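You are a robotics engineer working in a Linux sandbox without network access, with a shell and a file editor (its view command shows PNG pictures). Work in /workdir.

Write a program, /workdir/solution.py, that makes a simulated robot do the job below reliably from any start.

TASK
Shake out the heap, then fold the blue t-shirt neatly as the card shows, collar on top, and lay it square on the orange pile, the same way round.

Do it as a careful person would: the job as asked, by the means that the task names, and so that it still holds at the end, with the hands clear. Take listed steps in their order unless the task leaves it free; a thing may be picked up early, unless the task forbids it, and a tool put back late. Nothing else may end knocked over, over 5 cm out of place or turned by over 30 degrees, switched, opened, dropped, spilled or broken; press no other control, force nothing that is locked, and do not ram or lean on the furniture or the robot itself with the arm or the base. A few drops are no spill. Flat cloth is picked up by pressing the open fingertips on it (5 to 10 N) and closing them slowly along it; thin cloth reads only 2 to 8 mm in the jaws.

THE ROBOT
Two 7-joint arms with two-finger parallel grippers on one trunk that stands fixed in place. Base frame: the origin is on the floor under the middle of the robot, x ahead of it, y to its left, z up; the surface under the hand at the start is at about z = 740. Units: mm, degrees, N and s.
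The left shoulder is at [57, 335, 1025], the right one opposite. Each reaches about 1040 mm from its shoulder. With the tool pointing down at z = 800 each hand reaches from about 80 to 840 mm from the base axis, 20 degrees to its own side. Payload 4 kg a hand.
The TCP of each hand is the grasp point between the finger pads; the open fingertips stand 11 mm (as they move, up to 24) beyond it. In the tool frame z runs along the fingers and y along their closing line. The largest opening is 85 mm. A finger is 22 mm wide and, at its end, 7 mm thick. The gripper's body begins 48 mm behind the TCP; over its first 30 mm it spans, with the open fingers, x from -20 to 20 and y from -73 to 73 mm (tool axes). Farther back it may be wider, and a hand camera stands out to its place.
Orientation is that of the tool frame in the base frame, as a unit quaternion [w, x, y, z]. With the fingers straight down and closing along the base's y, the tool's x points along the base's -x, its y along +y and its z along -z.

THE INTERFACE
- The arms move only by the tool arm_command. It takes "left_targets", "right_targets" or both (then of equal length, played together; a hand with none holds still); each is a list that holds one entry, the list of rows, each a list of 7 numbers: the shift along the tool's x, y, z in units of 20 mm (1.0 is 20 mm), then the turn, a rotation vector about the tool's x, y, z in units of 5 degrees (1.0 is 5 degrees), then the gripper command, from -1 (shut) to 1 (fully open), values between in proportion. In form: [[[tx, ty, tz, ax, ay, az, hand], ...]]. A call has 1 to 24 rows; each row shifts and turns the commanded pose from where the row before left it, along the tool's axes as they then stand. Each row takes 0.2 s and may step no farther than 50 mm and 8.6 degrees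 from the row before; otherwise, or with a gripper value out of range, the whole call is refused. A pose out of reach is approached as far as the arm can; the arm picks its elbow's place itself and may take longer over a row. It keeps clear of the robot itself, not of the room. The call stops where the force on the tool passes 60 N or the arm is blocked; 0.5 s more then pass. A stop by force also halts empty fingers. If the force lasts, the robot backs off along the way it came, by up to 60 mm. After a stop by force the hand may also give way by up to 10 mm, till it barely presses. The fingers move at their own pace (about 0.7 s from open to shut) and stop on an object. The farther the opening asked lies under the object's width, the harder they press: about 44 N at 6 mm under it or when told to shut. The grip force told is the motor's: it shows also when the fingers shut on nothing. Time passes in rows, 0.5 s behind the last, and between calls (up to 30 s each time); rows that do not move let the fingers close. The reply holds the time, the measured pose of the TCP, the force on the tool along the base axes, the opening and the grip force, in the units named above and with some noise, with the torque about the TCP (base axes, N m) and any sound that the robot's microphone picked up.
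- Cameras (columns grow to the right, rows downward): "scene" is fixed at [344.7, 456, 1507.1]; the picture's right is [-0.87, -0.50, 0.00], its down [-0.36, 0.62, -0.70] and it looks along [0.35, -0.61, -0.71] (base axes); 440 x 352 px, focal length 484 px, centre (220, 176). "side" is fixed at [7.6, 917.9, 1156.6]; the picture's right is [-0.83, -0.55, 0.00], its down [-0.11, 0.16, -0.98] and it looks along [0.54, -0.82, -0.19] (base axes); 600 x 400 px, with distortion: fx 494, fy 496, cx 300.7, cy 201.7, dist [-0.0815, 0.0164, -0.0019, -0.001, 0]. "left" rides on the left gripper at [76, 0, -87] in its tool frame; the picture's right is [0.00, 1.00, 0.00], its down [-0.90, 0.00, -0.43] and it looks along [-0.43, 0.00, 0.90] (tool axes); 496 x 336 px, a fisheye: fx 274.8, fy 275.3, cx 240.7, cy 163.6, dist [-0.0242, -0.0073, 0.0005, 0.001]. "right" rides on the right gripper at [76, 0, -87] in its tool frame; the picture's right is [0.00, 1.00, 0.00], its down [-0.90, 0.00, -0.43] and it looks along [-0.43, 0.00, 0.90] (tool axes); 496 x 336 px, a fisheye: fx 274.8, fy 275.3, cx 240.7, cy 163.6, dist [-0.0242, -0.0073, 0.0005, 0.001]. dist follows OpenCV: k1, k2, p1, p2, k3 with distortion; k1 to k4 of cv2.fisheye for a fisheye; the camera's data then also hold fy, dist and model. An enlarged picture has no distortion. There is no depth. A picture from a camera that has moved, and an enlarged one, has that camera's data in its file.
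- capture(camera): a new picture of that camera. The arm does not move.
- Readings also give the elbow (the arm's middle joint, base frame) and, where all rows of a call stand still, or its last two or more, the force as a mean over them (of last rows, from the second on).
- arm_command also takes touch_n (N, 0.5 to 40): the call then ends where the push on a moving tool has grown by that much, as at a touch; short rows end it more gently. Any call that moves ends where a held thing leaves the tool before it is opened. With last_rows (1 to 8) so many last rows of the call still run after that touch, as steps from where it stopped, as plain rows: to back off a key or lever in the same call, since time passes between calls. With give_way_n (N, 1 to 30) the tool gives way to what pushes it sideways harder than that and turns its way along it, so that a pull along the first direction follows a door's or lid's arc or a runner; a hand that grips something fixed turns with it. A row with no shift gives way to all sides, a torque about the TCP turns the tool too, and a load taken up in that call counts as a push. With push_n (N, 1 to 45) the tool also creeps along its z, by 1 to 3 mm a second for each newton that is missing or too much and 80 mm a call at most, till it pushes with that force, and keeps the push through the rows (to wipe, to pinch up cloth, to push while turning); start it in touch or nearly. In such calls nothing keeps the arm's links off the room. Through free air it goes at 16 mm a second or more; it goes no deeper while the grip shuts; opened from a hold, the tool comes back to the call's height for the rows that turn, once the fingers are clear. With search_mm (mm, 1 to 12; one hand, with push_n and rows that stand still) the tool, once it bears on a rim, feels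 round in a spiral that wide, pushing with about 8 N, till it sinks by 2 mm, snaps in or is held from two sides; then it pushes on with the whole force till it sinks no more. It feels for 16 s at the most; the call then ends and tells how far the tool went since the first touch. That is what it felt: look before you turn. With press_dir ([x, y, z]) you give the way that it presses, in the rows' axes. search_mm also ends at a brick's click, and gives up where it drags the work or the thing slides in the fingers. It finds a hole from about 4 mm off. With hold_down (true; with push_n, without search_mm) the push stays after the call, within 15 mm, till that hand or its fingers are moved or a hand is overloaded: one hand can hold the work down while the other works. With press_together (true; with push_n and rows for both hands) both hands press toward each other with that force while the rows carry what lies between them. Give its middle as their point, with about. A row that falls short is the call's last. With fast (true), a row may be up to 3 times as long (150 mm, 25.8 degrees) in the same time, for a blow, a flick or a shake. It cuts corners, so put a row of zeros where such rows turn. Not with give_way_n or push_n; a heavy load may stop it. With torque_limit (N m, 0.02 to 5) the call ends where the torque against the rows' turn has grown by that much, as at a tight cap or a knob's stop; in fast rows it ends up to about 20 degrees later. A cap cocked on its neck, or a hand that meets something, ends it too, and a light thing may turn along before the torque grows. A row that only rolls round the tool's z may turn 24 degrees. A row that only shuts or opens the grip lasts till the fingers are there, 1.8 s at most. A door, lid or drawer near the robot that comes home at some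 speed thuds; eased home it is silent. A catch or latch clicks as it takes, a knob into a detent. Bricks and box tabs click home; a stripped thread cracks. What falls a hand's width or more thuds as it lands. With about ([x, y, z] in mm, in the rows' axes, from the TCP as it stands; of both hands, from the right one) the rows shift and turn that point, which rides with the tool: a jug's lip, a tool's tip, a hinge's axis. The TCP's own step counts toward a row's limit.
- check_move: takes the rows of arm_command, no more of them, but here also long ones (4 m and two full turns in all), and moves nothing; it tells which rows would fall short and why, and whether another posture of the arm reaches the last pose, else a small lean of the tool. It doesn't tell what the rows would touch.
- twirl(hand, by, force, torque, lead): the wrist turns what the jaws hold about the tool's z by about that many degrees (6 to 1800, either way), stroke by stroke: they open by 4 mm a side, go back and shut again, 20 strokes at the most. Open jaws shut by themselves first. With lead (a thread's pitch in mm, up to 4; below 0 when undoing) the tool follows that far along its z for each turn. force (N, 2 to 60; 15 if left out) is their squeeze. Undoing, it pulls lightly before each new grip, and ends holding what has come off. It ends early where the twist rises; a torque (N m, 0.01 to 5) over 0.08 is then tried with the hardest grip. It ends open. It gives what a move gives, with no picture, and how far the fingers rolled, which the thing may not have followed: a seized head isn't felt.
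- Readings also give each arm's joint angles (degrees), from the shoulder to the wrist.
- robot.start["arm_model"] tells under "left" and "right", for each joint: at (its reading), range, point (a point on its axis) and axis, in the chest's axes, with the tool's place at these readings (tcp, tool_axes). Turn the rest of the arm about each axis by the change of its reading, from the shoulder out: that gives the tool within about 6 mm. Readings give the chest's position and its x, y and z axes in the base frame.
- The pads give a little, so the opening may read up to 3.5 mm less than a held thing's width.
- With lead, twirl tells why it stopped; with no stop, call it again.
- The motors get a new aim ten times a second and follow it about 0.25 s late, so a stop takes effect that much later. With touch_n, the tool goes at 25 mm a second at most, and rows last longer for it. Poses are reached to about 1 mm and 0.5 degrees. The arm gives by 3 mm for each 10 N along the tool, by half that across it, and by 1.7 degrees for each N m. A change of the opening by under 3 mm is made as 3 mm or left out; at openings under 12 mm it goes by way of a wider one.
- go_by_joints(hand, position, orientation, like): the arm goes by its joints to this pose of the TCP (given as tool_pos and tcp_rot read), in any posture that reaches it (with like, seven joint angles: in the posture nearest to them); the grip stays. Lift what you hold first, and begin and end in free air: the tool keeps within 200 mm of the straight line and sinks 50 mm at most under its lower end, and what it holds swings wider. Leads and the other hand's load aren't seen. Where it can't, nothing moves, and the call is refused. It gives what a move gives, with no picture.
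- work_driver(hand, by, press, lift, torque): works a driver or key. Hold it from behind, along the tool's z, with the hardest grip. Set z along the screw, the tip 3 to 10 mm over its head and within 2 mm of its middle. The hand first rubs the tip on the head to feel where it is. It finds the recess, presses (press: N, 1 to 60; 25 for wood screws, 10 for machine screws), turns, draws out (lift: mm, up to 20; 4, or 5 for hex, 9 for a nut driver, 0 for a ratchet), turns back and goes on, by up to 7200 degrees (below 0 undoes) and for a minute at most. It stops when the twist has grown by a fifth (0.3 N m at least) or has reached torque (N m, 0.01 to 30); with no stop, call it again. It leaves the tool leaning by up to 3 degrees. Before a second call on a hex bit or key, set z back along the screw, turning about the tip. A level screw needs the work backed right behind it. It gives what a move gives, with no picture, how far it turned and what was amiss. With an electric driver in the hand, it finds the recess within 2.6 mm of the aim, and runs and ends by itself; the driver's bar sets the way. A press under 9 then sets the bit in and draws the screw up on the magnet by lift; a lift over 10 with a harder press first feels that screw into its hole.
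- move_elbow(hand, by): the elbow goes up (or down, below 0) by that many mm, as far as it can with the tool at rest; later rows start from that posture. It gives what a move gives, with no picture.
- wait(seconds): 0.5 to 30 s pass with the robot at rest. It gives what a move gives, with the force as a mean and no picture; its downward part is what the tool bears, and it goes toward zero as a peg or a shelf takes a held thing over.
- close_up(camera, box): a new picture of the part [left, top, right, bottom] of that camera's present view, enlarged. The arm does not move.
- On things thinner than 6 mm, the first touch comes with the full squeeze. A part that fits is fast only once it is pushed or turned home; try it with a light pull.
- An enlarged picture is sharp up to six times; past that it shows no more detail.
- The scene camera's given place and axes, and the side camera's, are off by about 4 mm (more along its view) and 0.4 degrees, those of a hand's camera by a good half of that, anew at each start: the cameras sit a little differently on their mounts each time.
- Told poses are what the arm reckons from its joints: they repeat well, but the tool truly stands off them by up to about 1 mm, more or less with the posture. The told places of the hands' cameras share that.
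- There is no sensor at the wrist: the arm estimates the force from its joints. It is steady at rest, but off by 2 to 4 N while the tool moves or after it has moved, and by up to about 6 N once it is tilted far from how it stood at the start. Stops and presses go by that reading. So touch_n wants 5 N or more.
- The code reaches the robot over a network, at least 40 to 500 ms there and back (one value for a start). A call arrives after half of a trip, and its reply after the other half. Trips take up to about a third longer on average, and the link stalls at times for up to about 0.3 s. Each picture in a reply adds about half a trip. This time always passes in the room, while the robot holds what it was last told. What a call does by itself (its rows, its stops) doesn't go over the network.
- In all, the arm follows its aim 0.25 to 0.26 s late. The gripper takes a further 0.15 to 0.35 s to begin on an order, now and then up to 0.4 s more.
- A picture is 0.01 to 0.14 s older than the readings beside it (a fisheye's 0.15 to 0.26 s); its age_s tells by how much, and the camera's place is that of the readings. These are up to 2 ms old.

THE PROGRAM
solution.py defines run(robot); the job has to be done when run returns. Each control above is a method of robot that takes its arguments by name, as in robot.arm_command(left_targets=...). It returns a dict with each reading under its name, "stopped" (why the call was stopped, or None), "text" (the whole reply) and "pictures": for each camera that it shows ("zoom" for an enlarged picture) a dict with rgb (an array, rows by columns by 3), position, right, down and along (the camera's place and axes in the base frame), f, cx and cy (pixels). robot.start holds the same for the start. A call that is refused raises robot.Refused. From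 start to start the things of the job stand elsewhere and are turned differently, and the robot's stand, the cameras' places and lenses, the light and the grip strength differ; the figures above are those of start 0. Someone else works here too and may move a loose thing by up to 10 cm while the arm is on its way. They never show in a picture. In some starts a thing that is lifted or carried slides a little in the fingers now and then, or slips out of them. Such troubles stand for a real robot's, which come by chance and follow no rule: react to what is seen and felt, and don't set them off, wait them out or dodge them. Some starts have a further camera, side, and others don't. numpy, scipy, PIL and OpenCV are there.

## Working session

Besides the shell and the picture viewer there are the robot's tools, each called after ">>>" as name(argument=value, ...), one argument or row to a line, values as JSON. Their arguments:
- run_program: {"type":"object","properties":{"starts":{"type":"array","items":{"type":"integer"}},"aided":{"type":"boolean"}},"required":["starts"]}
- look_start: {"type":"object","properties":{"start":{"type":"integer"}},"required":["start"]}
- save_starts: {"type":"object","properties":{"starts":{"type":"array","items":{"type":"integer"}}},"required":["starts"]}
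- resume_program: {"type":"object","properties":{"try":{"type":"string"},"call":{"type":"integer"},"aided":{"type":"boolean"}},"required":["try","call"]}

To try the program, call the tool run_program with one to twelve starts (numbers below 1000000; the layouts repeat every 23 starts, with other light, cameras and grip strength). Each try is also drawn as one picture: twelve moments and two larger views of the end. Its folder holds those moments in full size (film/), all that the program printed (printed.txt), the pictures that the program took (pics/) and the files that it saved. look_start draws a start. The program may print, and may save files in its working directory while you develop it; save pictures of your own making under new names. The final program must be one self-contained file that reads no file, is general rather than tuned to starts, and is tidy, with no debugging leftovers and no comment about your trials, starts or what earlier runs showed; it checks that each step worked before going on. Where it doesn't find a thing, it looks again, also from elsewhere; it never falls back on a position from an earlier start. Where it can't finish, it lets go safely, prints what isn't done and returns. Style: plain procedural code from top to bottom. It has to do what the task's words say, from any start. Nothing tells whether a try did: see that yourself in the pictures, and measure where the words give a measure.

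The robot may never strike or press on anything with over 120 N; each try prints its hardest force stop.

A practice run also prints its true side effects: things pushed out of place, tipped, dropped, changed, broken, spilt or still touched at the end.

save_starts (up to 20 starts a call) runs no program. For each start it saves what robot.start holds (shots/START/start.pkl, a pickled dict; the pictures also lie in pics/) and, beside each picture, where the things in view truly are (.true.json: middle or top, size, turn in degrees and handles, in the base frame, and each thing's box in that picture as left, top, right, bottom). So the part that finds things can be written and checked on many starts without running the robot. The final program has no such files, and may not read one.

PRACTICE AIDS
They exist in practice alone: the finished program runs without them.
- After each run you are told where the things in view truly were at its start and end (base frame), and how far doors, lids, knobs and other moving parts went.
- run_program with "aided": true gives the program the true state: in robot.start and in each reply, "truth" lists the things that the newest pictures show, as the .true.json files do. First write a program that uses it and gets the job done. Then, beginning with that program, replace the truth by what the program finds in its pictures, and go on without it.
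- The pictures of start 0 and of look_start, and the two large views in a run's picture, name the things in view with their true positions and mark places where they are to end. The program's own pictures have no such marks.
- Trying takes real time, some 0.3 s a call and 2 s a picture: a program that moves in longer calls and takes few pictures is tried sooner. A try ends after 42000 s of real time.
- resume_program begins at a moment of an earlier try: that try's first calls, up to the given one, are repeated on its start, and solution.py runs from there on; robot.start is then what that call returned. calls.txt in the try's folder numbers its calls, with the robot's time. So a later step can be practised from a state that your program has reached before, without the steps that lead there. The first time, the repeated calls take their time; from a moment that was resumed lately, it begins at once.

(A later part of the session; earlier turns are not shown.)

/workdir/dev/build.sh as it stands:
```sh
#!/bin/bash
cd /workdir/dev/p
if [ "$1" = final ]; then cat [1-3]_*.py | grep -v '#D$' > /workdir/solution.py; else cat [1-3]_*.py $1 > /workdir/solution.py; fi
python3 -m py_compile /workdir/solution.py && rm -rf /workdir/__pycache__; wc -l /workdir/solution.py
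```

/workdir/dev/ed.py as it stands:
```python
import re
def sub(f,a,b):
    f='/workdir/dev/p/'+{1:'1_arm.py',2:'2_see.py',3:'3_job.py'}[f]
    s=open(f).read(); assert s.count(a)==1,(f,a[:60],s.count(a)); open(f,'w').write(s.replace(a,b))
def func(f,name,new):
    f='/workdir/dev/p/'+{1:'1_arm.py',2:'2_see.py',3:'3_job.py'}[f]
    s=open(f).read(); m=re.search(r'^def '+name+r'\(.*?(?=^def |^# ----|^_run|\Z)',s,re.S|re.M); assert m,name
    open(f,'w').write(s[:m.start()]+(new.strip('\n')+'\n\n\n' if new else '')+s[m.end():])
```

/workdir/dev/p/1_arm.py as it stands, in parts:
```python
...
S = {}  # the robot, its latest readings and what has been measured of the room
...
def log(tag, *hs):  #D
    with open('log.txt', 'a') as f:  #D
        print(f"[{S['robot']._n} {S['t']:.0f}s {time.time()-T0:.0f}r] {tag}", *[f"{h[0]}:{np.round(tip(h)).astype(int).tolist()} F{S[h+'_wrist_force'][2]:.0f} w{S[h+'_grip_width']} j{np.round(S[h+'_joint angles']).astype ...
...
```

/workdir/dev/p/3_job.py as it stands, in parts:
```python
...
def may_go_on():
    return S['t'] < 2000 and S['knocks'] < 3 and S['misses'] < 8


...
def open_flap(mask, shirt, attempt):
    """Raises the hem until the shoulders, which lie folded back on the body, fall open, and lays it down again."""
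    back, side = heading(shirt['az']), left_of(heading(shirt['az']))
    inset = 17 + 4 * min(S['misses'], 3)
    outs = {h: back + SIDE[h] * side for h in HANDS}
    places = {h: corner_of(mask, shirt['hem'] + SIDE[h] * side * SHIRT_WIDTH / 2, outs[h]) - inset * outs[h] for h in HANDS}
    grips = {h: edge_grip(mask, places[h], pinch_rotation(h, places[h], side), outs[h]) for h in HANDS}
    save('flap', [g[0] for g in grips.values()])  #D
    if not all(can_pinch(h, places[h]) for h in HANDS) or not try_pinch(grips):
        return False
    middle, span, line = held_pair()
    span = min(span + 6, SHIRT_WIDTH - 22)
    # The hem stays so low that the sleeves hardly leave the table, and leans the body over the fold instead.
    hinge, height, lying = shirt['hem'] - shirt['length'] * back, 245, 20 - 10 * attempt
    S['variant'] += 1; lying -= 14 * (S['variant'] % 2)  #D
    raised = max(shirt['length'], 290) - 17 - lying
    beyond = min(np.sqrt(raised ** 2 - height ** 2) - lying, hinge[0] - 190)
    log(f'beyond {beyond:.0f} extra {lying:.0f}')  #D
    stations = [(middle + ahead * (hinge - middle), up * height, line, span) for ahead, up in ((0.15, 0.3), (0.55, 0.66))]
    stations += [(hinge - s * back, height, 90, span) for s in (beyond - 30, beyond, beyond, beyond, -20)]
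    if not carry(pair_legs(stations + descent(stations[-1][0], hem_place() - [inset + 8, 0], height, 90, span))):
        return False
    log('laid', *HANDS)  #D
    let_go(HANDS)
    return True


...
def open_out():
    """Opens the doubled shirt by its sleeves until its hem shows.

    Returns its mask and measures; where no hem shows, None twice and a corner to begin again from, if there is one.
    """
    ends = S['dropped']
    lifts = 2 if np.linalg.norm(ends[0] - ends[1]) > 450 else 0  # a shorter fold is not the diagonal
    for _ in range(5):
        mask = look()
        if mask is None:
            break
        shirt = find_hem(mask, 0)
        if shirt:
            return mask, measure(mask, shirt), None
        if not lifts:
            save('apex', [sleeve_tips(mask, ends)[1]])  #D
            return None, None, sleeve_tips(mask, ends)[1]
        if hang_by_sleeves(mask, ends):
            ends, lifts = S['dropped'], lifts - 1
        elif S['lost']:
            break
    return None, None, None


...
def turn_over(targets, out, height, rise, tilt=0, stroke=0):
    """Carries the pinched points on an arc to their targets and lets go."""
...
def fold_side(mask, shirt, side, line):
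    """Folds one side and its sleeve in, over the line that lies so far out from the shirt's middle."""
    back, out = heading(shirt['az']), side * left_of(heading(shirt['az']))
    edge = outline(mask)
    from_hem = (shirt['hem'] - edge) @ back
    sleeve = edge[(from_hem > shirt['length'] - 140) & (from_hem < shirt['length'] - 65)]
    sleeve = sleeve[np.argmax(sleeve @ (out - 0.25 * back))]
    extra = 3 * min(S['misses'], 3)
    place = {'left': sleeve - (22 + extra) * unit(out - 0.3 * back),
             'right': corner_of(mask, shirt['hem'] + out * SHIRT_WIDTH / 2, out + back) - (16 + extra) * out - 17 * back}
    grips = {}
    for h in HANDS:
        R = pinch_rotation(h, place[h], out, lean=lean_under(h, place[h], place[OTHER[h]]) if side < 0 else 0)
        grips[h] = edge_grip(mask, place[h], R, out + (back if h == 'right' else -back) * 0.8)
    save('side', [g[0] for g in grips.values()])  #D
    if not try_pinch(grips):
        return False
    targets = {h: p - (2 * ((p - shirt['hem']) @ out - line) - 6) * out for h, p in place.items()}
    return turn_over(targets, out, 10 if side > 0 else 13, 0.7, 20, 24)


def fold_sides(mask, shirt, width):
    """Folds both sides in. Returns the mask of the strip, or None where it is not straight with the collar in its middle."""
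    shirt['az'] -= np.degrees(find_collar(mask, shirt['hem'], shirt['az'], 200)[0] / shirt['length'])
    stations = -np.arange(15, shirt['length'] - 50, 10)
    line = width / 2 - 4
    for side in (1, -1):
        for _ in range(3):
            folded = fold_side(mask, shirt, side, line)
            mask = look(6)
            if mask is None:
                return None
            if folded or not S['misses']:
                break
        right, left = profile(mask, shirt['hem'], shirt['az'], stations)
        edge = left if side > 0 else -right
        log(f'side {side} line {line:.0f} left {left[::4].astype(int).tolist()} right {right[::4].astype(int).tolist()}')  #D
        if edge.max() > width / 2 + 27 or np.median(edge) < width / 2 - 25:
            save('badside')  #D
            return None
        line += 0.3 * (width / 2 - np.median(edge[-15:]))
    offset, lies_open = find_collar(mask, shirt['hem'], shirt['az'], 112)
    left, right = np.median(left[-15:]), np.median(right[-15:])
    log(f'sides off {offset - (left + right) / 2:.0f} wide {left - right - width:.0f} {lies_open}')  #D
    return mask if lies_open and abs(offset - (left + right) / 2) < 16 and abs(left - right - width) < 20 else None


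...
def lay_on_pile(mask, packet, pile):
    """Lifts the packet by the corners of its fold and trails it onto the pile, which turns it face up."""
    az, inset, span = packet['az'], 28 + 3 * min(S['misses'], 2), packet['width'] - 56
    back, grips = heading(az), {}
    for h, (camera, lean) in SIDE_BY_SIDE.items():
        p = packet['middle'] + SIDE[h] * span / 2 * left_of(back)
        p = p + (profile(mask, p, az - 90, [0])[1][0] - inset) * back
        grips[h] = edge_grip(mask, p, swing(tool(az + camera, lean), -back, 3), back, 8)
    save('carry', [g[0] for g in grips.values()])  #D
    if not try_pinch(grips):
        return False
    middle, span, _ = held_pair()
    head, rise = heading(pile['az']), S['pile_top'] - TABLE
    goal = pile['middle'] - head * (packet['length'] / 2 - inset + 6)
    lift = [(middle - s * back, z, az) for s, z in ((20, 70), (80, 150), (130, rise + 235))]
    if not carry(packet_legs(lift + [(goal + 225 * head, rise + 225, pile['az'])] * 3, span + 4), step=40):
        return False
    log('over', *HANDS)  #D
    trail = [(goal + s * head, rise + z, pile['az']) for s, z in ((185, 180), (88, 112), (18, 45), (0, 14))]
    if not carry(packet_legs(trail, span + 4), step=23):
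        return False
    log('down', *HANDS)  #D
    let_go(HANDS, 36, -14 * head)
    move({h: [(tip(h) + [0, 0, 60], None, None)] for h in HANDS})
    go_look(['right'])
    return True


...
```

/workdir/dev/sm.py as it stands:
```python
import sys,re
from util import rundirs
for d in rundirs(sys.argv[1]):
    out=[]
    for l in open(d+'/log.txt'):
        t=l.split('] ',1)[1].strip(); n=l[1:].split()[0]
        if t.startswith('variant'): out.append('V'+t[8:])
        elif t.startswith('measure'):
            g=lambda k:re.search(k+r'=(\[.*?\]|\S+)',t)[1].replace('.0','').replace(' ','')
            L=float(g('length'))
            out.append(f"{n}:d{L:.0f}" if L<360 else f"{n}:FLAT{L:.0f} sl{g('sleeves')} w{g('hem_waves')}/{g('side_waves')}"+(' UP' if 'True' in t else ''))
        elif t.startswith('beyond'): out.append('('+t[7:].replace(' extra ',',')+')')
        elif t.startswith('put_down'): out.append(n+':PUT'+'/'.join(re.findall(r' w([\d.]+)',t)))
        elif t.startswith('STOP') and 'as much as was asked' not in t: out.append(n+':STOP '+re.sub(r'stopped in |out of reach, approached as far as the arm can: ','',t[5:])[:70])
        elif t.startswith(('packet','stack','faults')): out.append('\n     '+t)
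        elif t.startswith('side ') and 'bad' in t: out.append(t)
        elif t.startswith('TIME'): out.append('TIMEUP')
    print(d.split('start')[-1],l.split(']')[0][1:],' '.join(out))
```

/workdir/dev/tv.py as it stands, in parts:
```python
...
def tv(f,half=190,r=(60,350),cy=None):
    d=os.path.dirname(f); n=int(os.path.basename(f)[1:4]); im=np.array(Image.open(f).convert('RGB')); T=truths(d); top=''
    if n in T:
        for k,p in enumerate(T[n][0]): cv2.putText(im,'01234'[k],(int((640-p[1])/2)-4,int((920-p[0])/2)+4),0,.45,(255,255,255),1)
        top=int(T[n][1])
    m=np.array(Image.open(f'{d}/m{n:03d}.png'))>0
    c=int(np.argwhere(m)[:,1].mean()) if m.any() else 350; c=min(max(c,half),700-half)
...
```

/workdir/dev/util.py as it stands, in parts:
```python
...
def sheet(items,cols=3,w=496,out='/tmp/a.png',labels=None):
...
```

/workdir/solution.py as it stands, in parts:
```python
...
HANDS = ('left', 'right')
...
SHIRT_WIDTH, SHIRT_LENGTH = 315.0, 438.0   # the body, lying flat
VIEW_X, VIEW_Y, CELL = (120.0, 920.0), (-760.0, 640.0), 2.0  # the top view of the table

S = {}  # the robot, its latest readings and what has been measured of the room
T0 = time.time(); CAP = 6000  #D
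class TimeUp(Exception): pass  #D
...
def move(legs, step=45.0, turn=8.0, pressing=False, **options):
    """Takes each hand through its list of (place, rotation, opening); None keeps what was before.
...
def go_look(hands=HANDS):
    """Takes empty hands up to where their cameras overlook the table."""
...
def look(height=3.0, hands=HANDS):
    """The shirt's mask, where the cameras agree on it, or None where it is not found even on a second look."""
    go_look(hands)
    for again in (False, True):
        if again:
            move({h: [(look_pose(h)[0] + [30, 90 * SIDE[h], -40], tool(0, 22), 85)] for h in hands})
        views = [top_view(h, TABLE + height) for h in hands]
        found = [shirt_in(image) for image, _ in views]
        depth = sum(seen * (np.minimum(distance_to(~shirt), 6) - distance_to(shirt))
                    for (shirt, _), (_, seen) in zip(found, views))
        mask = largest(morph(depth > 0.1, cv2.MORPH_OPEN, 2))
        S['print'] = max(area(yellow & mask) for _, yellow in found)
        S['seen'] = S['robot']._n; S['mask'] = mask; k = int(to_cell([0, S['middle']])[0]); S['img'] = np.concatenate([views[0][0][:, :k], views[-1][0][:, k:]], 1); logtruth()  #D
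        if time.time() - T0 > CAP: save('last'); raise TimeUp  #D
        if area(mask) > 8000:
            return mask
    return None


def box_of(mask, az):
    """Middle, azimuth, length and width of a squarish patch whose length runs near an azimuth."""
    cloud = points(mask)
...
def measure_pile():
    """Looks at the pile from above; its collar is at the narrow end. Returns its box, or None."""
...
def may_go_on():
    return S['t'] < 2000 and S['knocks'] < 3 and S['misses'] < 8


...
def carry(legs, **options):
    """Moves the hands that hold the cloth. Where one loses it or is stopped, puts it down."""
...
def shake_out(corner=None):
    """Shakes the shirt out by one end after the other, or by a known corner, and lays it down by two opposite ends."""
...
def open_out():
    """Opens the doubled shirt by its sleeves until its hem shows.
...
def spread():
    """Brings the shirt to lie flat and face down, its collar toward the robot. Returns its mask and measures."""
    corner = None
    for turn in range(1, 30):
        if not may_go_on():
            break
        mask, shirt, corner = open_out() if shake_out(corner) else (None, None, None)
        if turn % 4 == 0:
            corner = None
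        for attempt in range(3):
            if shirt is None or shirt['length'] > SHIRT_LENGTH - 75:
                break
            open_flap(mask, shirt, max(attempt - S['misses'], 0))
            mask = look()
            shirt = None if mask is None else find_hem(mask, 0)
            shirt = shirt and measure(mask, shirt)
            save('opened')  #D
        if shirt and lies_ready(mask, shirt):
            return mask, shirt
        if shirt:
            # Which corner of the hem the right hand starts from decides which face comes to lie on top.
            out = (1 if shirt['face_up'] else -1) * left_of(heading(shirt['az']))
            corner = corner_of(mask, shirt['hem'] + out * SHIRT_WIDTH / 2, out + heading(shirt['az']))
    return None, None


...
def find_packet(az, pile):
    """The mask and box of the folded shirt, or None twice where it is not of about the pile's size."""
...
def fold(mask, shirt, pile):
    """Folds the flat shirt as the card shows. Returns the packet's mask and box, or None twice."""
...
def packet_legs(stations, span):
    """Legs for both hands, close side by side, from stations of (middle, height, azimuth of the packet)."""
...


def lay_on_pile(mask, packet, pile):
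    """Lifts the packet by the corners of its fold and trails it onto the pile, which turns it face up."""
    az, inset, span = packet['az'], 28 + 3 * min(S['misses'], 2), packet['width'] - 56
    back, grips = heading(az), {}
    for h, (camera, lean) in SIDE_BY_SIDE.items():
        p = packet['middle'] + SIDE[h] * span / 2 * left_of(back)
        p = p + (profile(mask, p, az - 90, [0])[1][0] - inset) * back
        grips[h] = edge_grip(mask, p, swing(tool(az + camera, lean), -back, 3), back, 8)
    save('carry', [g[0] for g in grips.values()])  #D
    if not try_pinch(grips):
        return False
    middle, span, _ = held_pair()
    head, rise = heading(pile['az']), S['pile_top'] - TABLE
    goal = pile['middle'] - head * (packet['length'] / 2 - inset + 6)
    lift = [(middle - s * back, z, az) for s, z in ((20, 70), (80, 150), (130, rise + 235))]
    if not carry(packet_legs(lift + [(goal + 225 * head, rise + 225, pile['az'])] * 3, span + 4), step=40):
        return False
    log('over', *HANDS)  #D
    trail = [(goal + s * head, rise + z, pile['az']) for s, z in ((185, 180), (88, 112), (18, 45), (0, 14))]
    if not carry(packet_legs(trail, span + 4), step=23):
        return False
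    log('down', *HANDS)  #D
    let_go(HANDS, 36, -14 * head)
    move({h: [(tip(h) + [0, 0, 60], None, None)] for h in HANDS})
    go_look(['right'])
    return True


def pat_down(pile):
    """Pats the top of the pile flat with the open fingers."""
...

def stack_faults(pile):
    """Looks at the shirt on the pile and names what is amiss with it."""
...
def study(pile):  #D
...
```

View /tmp/a.png

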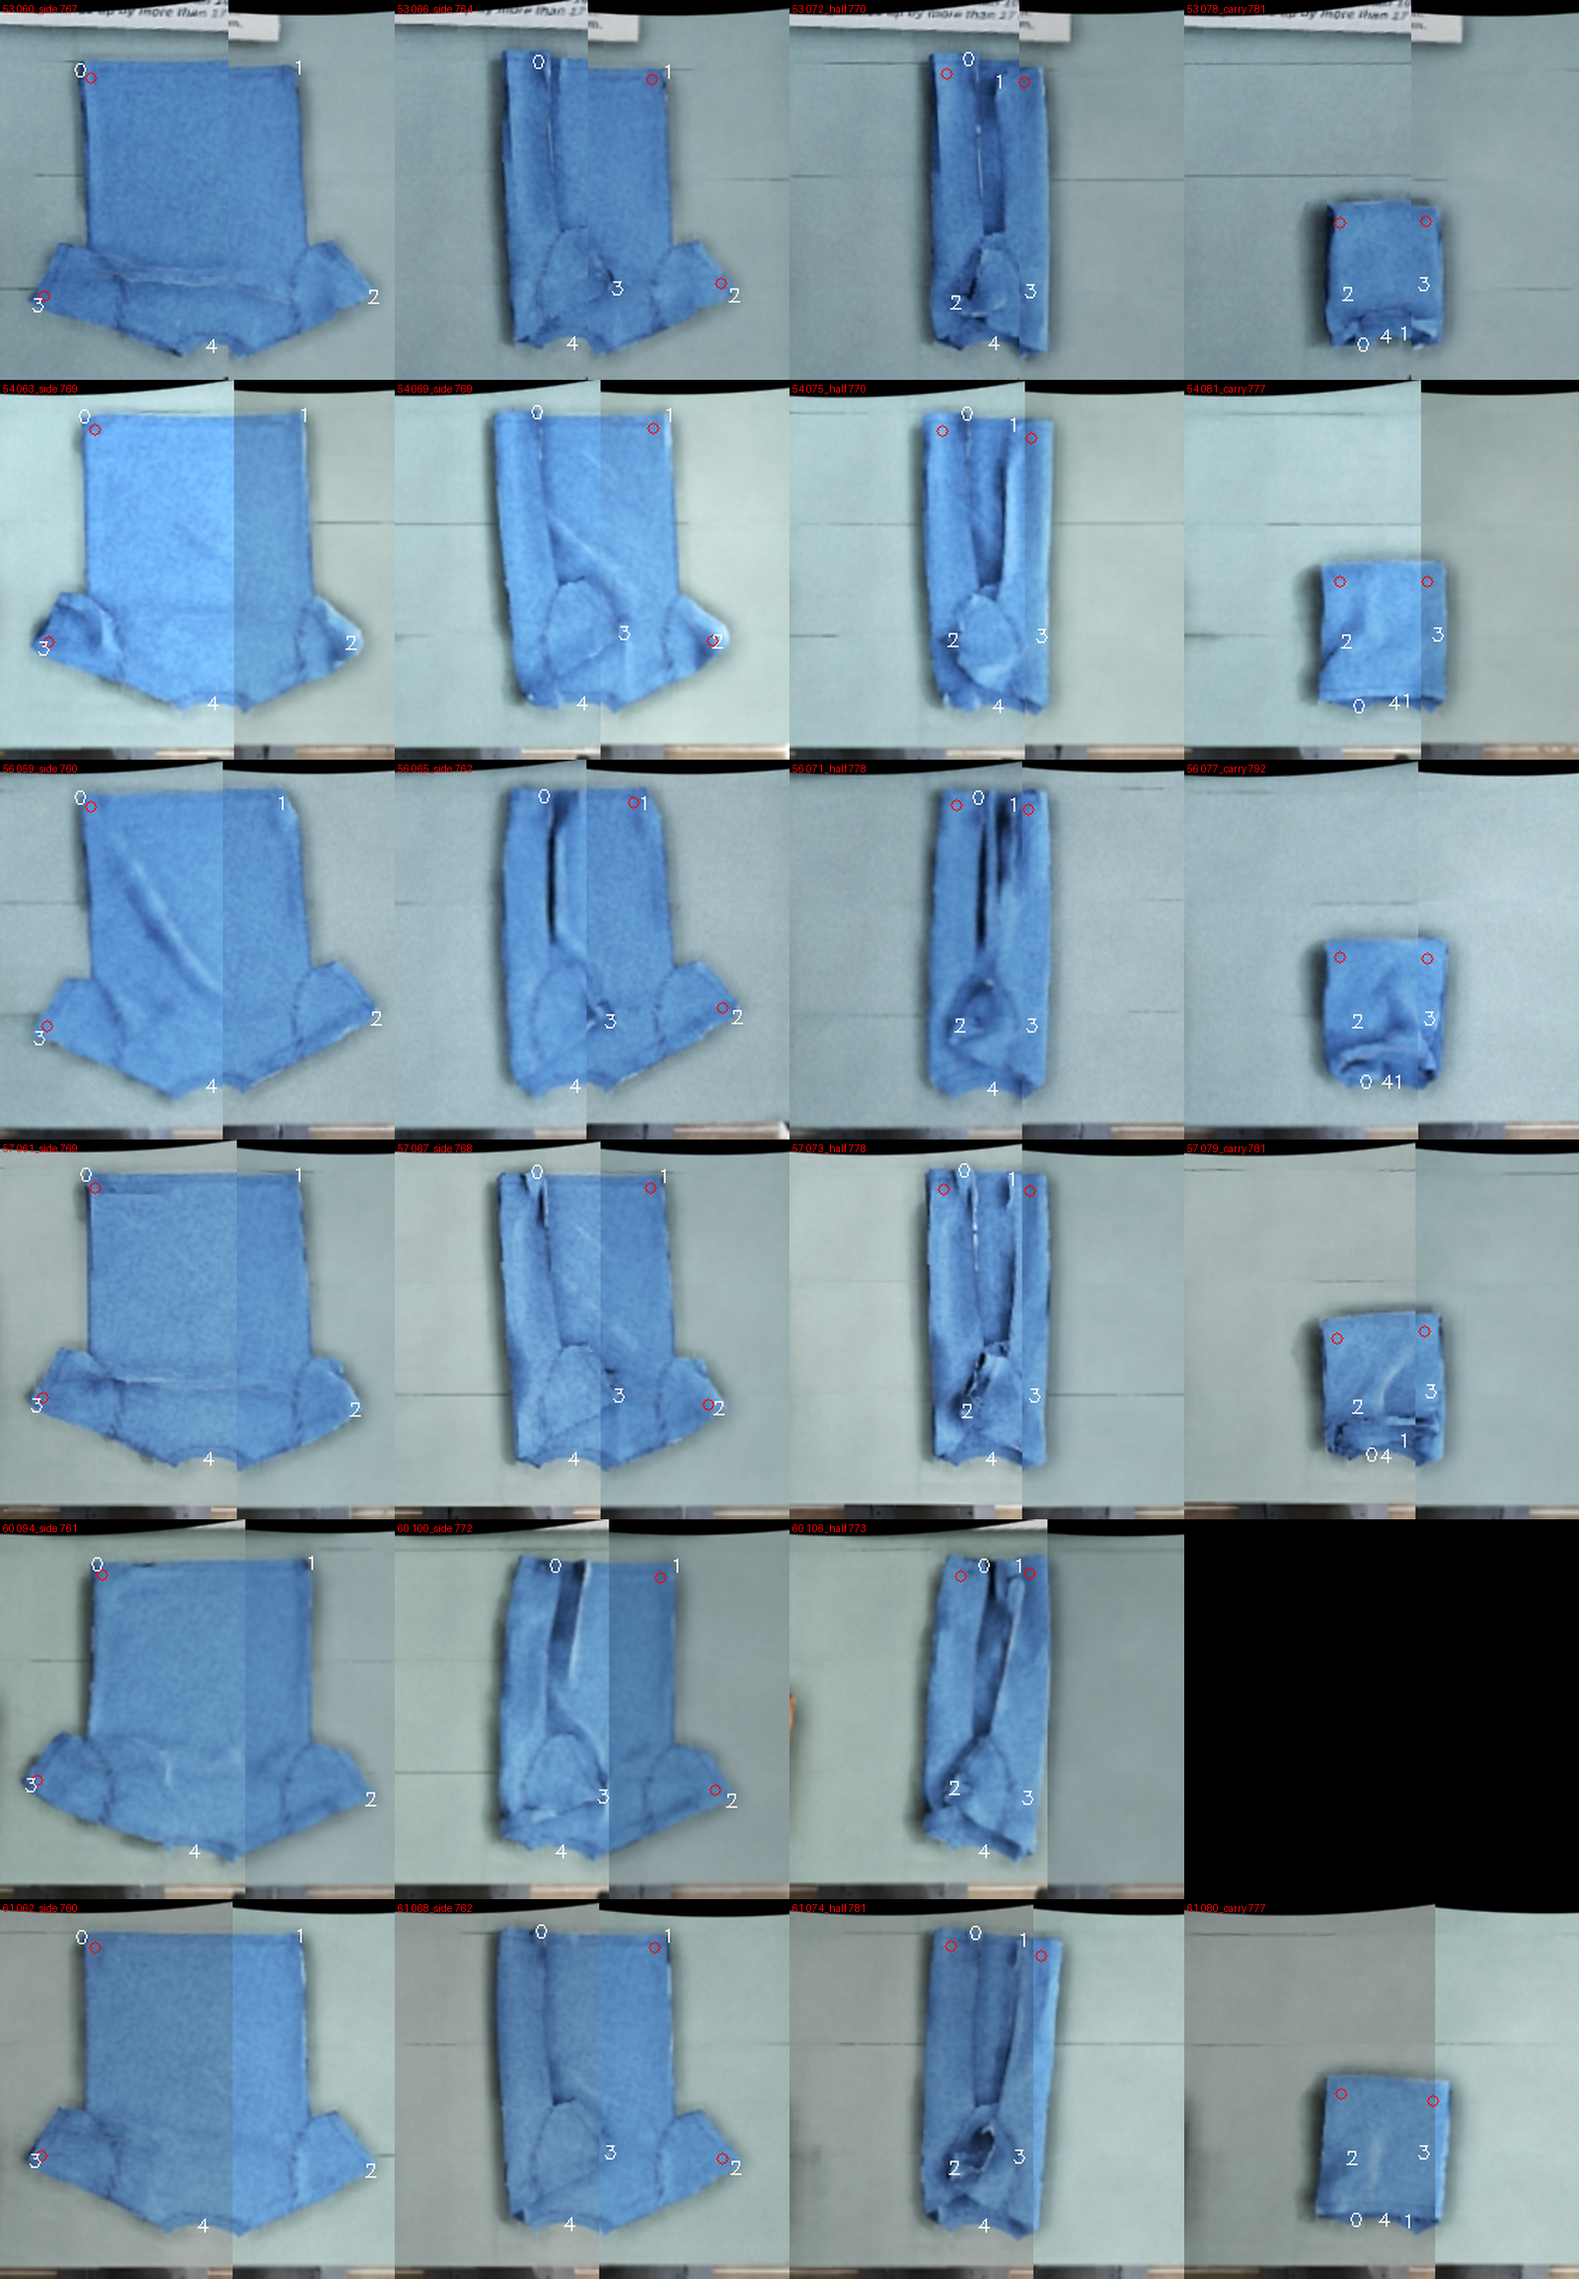

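```bash
cd /workdir/dev; grep -h -B1 "put_down" ../runs/02[034]_*/log.txt | grep pinch | cut -c1-150; echo; python3 - <<E
import re,glob,numpy as np
R=[]
for f in glob.glob('/workdir/runs/024_*/log.txt')+glob.glob('/workdir/runs/023_*/log.txt'):
    for l in open(f):
        if '] pinch' in l:
            for m in re.finditer(r'([lr]):\[(-?\d+),(-?\d+),(\d+)\] F(-?\d+) w([\d.]+)',l): R.append((m[1]=='l',*map(float,m.groups()[1:])))
R=np.array(R)
for h in (1,0):
  for lo,hi in ((0,450),(450,580),(580,680),(680,900)):
    k=(R[:,0]==h)&(R[:,1]>=lo)&(R[:,1]<hi)
    if k.any(): print('l' if h else 'r',lo,k.sum(),'F',np.percentile(R[k,4],[10,50,90]),'z',np.percentile(R[k,3],[10,50,90]),'miss',(R[k,5]<=0.7).sum())
E
rm -f /tmp/a.png; python3 - <<E
from tv import *
L=[];N=[]
for s,n in ((58,66),(58,97),(59,61),(60,62),(52,68),(52,92),(56,47),(58,54),(55,55),(51,45)):
    f=sorted(glob.glob(f'/workdir/runs/024_start{s}/v{n:03d}_*.png'))[0]; a,b=tv(f,half=150,r=(70,340));L.append(a);N.append(b)
sheet(L,cols=5,w=380,labels=N)
E
```

```text
[54 174s 2548r] pinch l:[651,45,742] F3 w0.4 j[21,64,-14,54,14,63,-41] r:[665,-230,742] F7 w2.4 j[2,58,-15,68,16,56,-12]
[53 173s 2471r] pinch l:[420,136,745] F4 w25.2 j[15,40,-18,113,22,30,13] r:[739,-42,747] F1 w25.9 j[19,60,-14,67,31,35,-37]
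[58 186s 2583r] pinch l:[421,131,745] F4 w25.9 j[18,40,-15,112,17,30,15] r:[735,-40,747] F-0 w28.1 j[20,61,-13,64,28,38,-35]
[63 199s 2722r] pinch l:[426,130,746] F5 w15.1 j[20,39,-12,112,14,30,18] r:[726,-40,747] F3 w13.7 j[19,62,-15,60,24,45,-27]
[48 158s 1993r] pinch l:[656,96,742] F5 w0.6 j[21,60,-1,60,1,60,-28] r:[685,-180,743] F5 w2.6 j[9,56,-9,72,12,45,-16]
[46 168s 1956r] pinch l:[652,90,742] F3 w0.0 j[23,59,0,63,1,56,-25] r:[651,-189,743] F9 w2.0 j[0,59,-29,71,32,55,-32]
[93 310s 5545r] pinch l:[670,146,742] F9 w0.7 j[9,62,-18,60,19,61,-28] r:[674,-135,743] F5 w4.8 j[2,67,-40,57,40,68,-38]
[48 160s 2850r] pinch l:[605,29,742] F7 w0.0 j[25,59,-9,65,9,57,-40] r:[626,-232,742] F8 w3.2 j[1,54,-17,78,18,51,-18]
[55 181s 3110r] pinch l:[650,123,743] F4 w0.0 j[14,59,-13,64,13,58,-25] r:[609,-146,742] F6 w2.3 j[3,58,-32,76,33,55,-43]

l 0 51 F [ 5.  9. 13.] z [740. 742. 748.] miss 0
l 450 50 F [ 4.   6.  10.1] z [742. 742. 749.] miss 0
l 580 54 F [4. 6. 7.] z [742. 742. 743.] miss 5
l 680 16 F [4. 6. 8.] z [742.5 745.5 747. ] miss 0
r 0 34 F [ 4.3 13.  17. ] z [741.3 743.  745. ] miss 0
r 450 51 F [ 6.  8. 14.] z [742. 743. 751.] miss 0
r 580 61 F [4. 6. 8.] z [742. 743. 744.] miss 0
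r 680 63 F [3. 5. 7.] z [742. 744. 746.] miss 0
```

View /tmp/a.png

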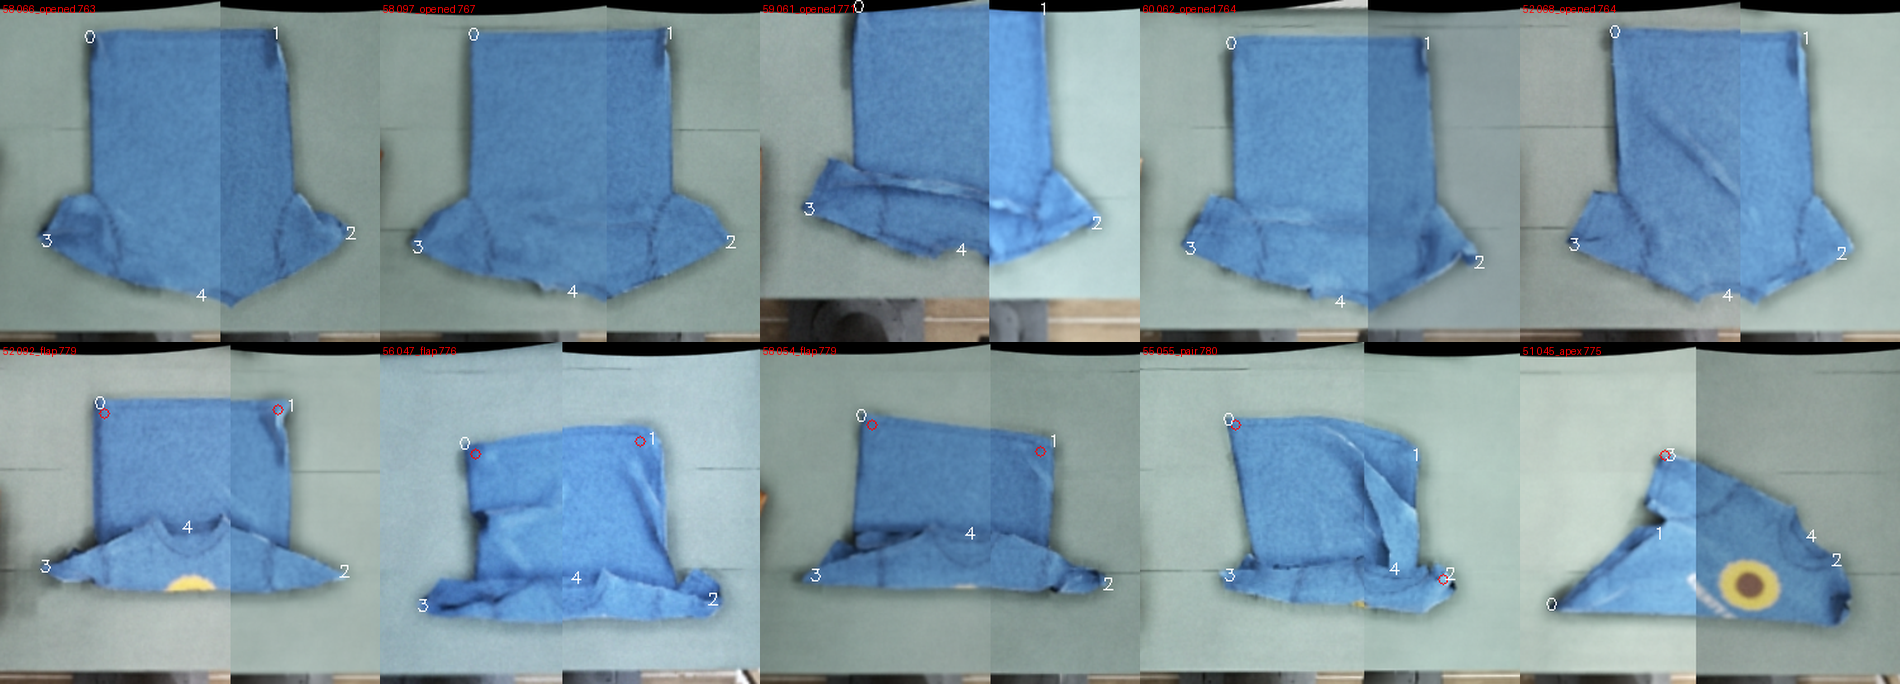

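```bash
cd /workdir/dev; python3 - <<'E'
import re,glob,numpy as np,ast
for f in sorted(glob.glob('/workdir/runs/0[12]*/log.txt')):
    t=open(f).read()
    P=[tuple(map(float,m)) for m in re.findall(r'pile \[\s*(\S+)\s+(\S+)\s*\] az',t)]
    if len(P)>1 and np.ptp(P,axis=0).max()>4: print(f,P)
    for l in t.split('\n'):
        if 'STOP' in l and 'as much as was asked' not in l and f.split('/')[3][:3]>'019': print(f.split('/')[3],l[:110])
E
cat ../runs/024_start53/calls.txt | head -30; python3 - <<'E'
from ed import *
sub(3,"inset = 17 + 4 * min(S['misses'], 3)","inset = 20 + 4 * min(S['misses'], 3)")
sub(3,"""hinge, height, lying = shirt['hem'] - shirt['length'] * back, 245, 20 - 10 * attempt
    S['variant'] += 1; lying -= 14 * (S['variant'] % 2)  #D
    raised = max(shirt['length'], 290) - 17 - lying
""","""hinge, height, lying = shirt['hem'] - shirt['length'] * back, 243, 17 - 12 * attempt
    raised = max(shirt['length'], 298) - 20 - lying
""")
sub(3,"return S['t'] < 2000 and","return S['t'] < 1600 and")
sub(3,"""    targets = {h: p - (2 * ((p - shirt['hem']) @ out - line) - 6) * out for h, p in place.items()}
    return turn_over(targets, out, 10 if side > 0 else 13, 0.7, 20, 24)""",
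"""    # The fold runs a little farther in at the hem, so that the lower half ends up hidden under the upper one.
    lines = {'left': line, 'right': line - 7}
    targets = {h: p - (2 * ((p - shirt['hem']) @ out - lines[h]) - 6) * out for h, p in place.items()}
    if side < 0 and S['variant'] % 2: log('V1'); return turn_over(targets, out, 18, 0.7, 20, 24)  #D
    return turn_over(targets, out, 10 if side > 0 else 13, 0.7, 20, 24)""")
sub(3,"line = width / 2 - 4\n","line = width / 2\n")
sub(3,"goal = pile['middle'] - head * (packet['length'] / 2 - inset + 6)","goal = pile['middle'] - head * (pile['length'] / 2 - inset + 9)")
sub(3,"np.linalg.norm(ends[0] - ends[1]) > 450","np.linalg.norm(ends[0] - ends[1]) > 445")
E
grep -h stretched ../runs/024_*/log.txt | python3 -c "
import sys,re
for l in sys.stdin:
    y=re.findall(r'[lr]:\[\d+,(-?\d+)',l); print(l[1:4],int(y[0])-int(y[1]),end=' | ')"; sed -n '/^def do_job/,$p' p/3_job.py
```

```text
020_start33 [53 173s 2471r] STOP stopped in row 18 (left hand): the held thing left the tool; the commanded pose is now th
020_start33 [58 186s 2583r] STOP stopped in row 18 (left hand): the held thing left the tool; the commanded pose is now th
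020_start33 [63 199s 2722r] STOP stopped in row 19 (left hand): the held thing left the tool; the commanded pose is now th
023_start49 [49 188s 2266r] STOP stopped in row 4 (right hand): the held thing left the tool; the commanded pose is now th
1 9.2 s go_by_joints
2 18.6 s go_by_joints
3 18.9 s capture
4 19.1 s capture
5 20.3 s arm_command
6 20.4 s capture
7 20.7 s capture
8 23.8 s arm_command
9 27.9 s arm_command
10 30.6 s arm_command
11 30.8 s capture
12 34.0 s arm_command
13 34.1 s capture
14 34.4 s capture
15 41.9 s arm_command
16 46.5 s arm_command
17 50.7 s arm_command
18 55.0 s arm_command
19 57.6 s arm_command
20 61.7 s arm_command
21 61.8 s capture
22 62.0 s capture
23 73.5 s arm_command
24 77.9 s arm_command
25 82.1 s arm_command
26 87.1 s arm_command
27 90.5 s arm_command
28 94.9 s arm_command
29 95.0 s capture
30 95.2 s capture
41  443 | 57  511 | 65  466 | 89  499 | 97  470 | 40  459 | 56  457 | 72  513 | 80  468 | 41  511 | 49  464 | 79  514 | 87  469 | 40  512 | 48  464 | 42  490 | 51  460 | 42  502 | 50  362 | 58  469 | 74  512 | 82  469 | 42  473 | 41  510 | 49  450 | 41  513 | 49  468 | 77  516 | 85  470 | 41  511 | 49  469 | 73  514 | 81  470 | 42  512 | 50  469 | 74  514 | 82  470 | 41  514 | 50  446 | def do_job():
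    """Returns what is not done."""
    for h in HANDS:
        go_home(h)
    if not any(survey(shift) for shift in (0, 40, -40)):
        return ['the table and the pile were not found, so the shirt was left as it lay']
    S['pile_top'] = feel_pile()
    pile = measure_pile()
    if pile is None:
        return ['the pile could not be measured, so the shirt was left as it lay']
    S['variant'] = int(pile['middle'][0] * 1000)  #D
    undone = []
    while may_go_on():
        undone = ['the shirt is not spread out, folded or stacked']
        mask, shirt = spread()
        if shirt is None:
            continue
        undone = ['the shirt is not folded or stacked']
        mask, packet = fold(mask, shirt, pile)
        for _ in range(3):
            if packet is None:
                break
            undone = ['the shirt is folded, but not on the pile']
            pile = measure_pile() or pile
            go_look()
            if lay_on_pile(mask, packet, pile):
                pat_down(pile)
                undone = stack_faults(pile)
                log(f'faults {undone}')  #D
                study(pile)  #D
                break
            mask, packet = find_packet(packet['az'], pile) if S['misses'] else (None, None)
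        if not undone:
            break
    return undone


def run(robot):
    S.update(robot=robot, aim={}, opening={h: 85 for h in HANDS}, middle=0.0, misses=0, knocks=0, lost=False)
    note(robot.start)
    try:
        undone = do_job()
    except robot.Refused as refusal:
        undone = [f'the job was broken off, as the robot refused a move ({refusal})']
    put_down()
    go_look([h for h in HANDS if tip(h)[2] < 1000])
    print('Not done: ' + '; '.join(undone) + '.' if undone else 'The shirt is folded and lies on the pile.')

_run = run  #D
def run(robot):  #D
    try: _run(robot)  #D
    except TimeUp: log('TIME UP')  #D
```

```bash
cd /workdir/dev; python3 - <<'E'
from ed import *
sub(3,"""    corner = None
    for turn in range(1, 30):
        if not may_go_on():
            break
        mask, shirt, corner = open_out() if shake_out(corner) else (None, None, None)
        if turn % 4 == 0:
            corner = None
""","""    corner, rounds = None, 0
    while may_go_on():
        rounds += 1
        mask, shirt, corner = open_out() if shake_out(corner if rounds % 4 else None) else (None, None, None)
""")
sub(2,"""            return mask
    return None


def box_of""","""            return mask
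    S['misses'] += 1
    return None


def box_of""")
sub(3,"if side < 0 and S['variant'] % 2: log('V1')","if side < 0 and S['variant'] // 6 % 2: log('V1')")
sub(3,"""        mask, packet = fold(mask, shirt, pile)
        for _ in range(3):
            if packet is None:
                break
            undone = ['the shirt is folded, but not on the pile']
            pile = measure_pile() or pile
            go_look()
            if lay_on_pile(mask, packet, pile):
                pat_down(pile)
                undone = stack_faults(pile)
                log(f'faults {undone}')  #D
                study(pile)  #D
                break
            mask, packet = find_packet(packet['az'], pile) if S['misses'] else (None, None)
        if not undone:
            break
    return undone
""","""        mask, packet = fold(mask, shirt, pile)
        for _ in range(3):
            if packet is None:
                break
            pile = measure_pile() or pile
            go_look()
            if lay_on_pile(mask, packet, pile):
                pat_down(pile)
                undone = stack_faults(pile)
                log(f'faults {undone}')  #D
                if not undone or S['t'] > TIME_LIMIT - 450:
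                    return undone
                break
            mask, packet = find_packet(packet['az'], pile) if S['misses'] else (None, None)
    return undone
""")
func(3,'study','')
sub(3,"return S['t'] < 1600 and","return S['t'] < TIME_LIMIT and")
sub(1,"VIEW_X, VIEW_Y, CELL","TIME_LIMIT = 1600.0                        # s after which nothing new is begun\nVIEW_X, VIEW_Y, CELL")
sub(3,"""    lift = [(middle - s * back, z, az) for s, z in ((20, 70), (80, 150), (130, rise + 235))]
""","""    lift = [(middle - s * back, z, az) for s, z in ((20, 70), (80, 150), (130, rise + 235))]
    inject = None if S.get('injected') else {0: ['left'], 1: ['right'], 2: HANDS}.get(S['variant'] % 6); S['injected'] = 1  #D
""")
sub(3,"""    if not carry(packet_legs(trail, span + 4), step=23):
""","""    if inject:  #D
        log(f'INJECT {inject}'); n = 1 + S['variant'] // 12 % 2; move(packet_legs(trail[:n], span + 4), step=23); trail = trail[n:]  #D
        move({h: [(None, None, 25)] * 4 + [(None, None, 0)] * 5 for h in inject}); log('injected', *HANDS)  #D
    if not carry(packet_legs(trail, span + 4), step=23):
""")
sub(1,"CAP = 6000","CAP = 13000")
E
sed -i "s/elif t.startswith('TIME')/elif t.startswith(('INJECT','V1','sides off')): out.append('<'+t+'>')\n        elif t.startswith('TIME')/" sm.py
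./build.sh; python3 -m pyflakes ../solution.py 2>/dev/null | head; sed -n '/^def spread/,/^def turn_over/p' ../solution.py
```

```text
1123 /workdir/solution.py
def spread():
    """Brings the shirt to lie flat and face down, its collar toward the robot. Returns its mask and measures."""
    corner, rounds = None, 0
    while may_go_on():
        rounds += 1
        mask, shirt, corner = open_out() if shake_out(corner if rounds % 4 else None) else (None, None, None)
        for attempt in range(3):
            if shirt is None or shirt['length'] > SHIRT_LENGTH - 75:
                break
            open_flap(mask, shirt, max(attempt - S['misses'], 0))
            mask = look()
            shirt = None if mask is None else find_hem(mask, 0)
            shirt = shirt and measure(mask, shirt)
            save('opened')  #D
        if shirt and lies_ready(mask, shirt):
            return mask, shirt
        if shirt:
            # Which corner of the hem the right hand starts from decides which face comes to lie on top.
            out = (1 if shirt['face_up'] else -1) * left_of(heading(shirt['az']))
            corner = corner_of(mask, shirt['hem'] + out * SHIRT_WIDTH / 2, out + heading(shirt['az']))
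    return None, None


# ---------------------------------------------------------------- folding

def turn_over(targets, out, height, rise, tilt=0, stroke=0):
```

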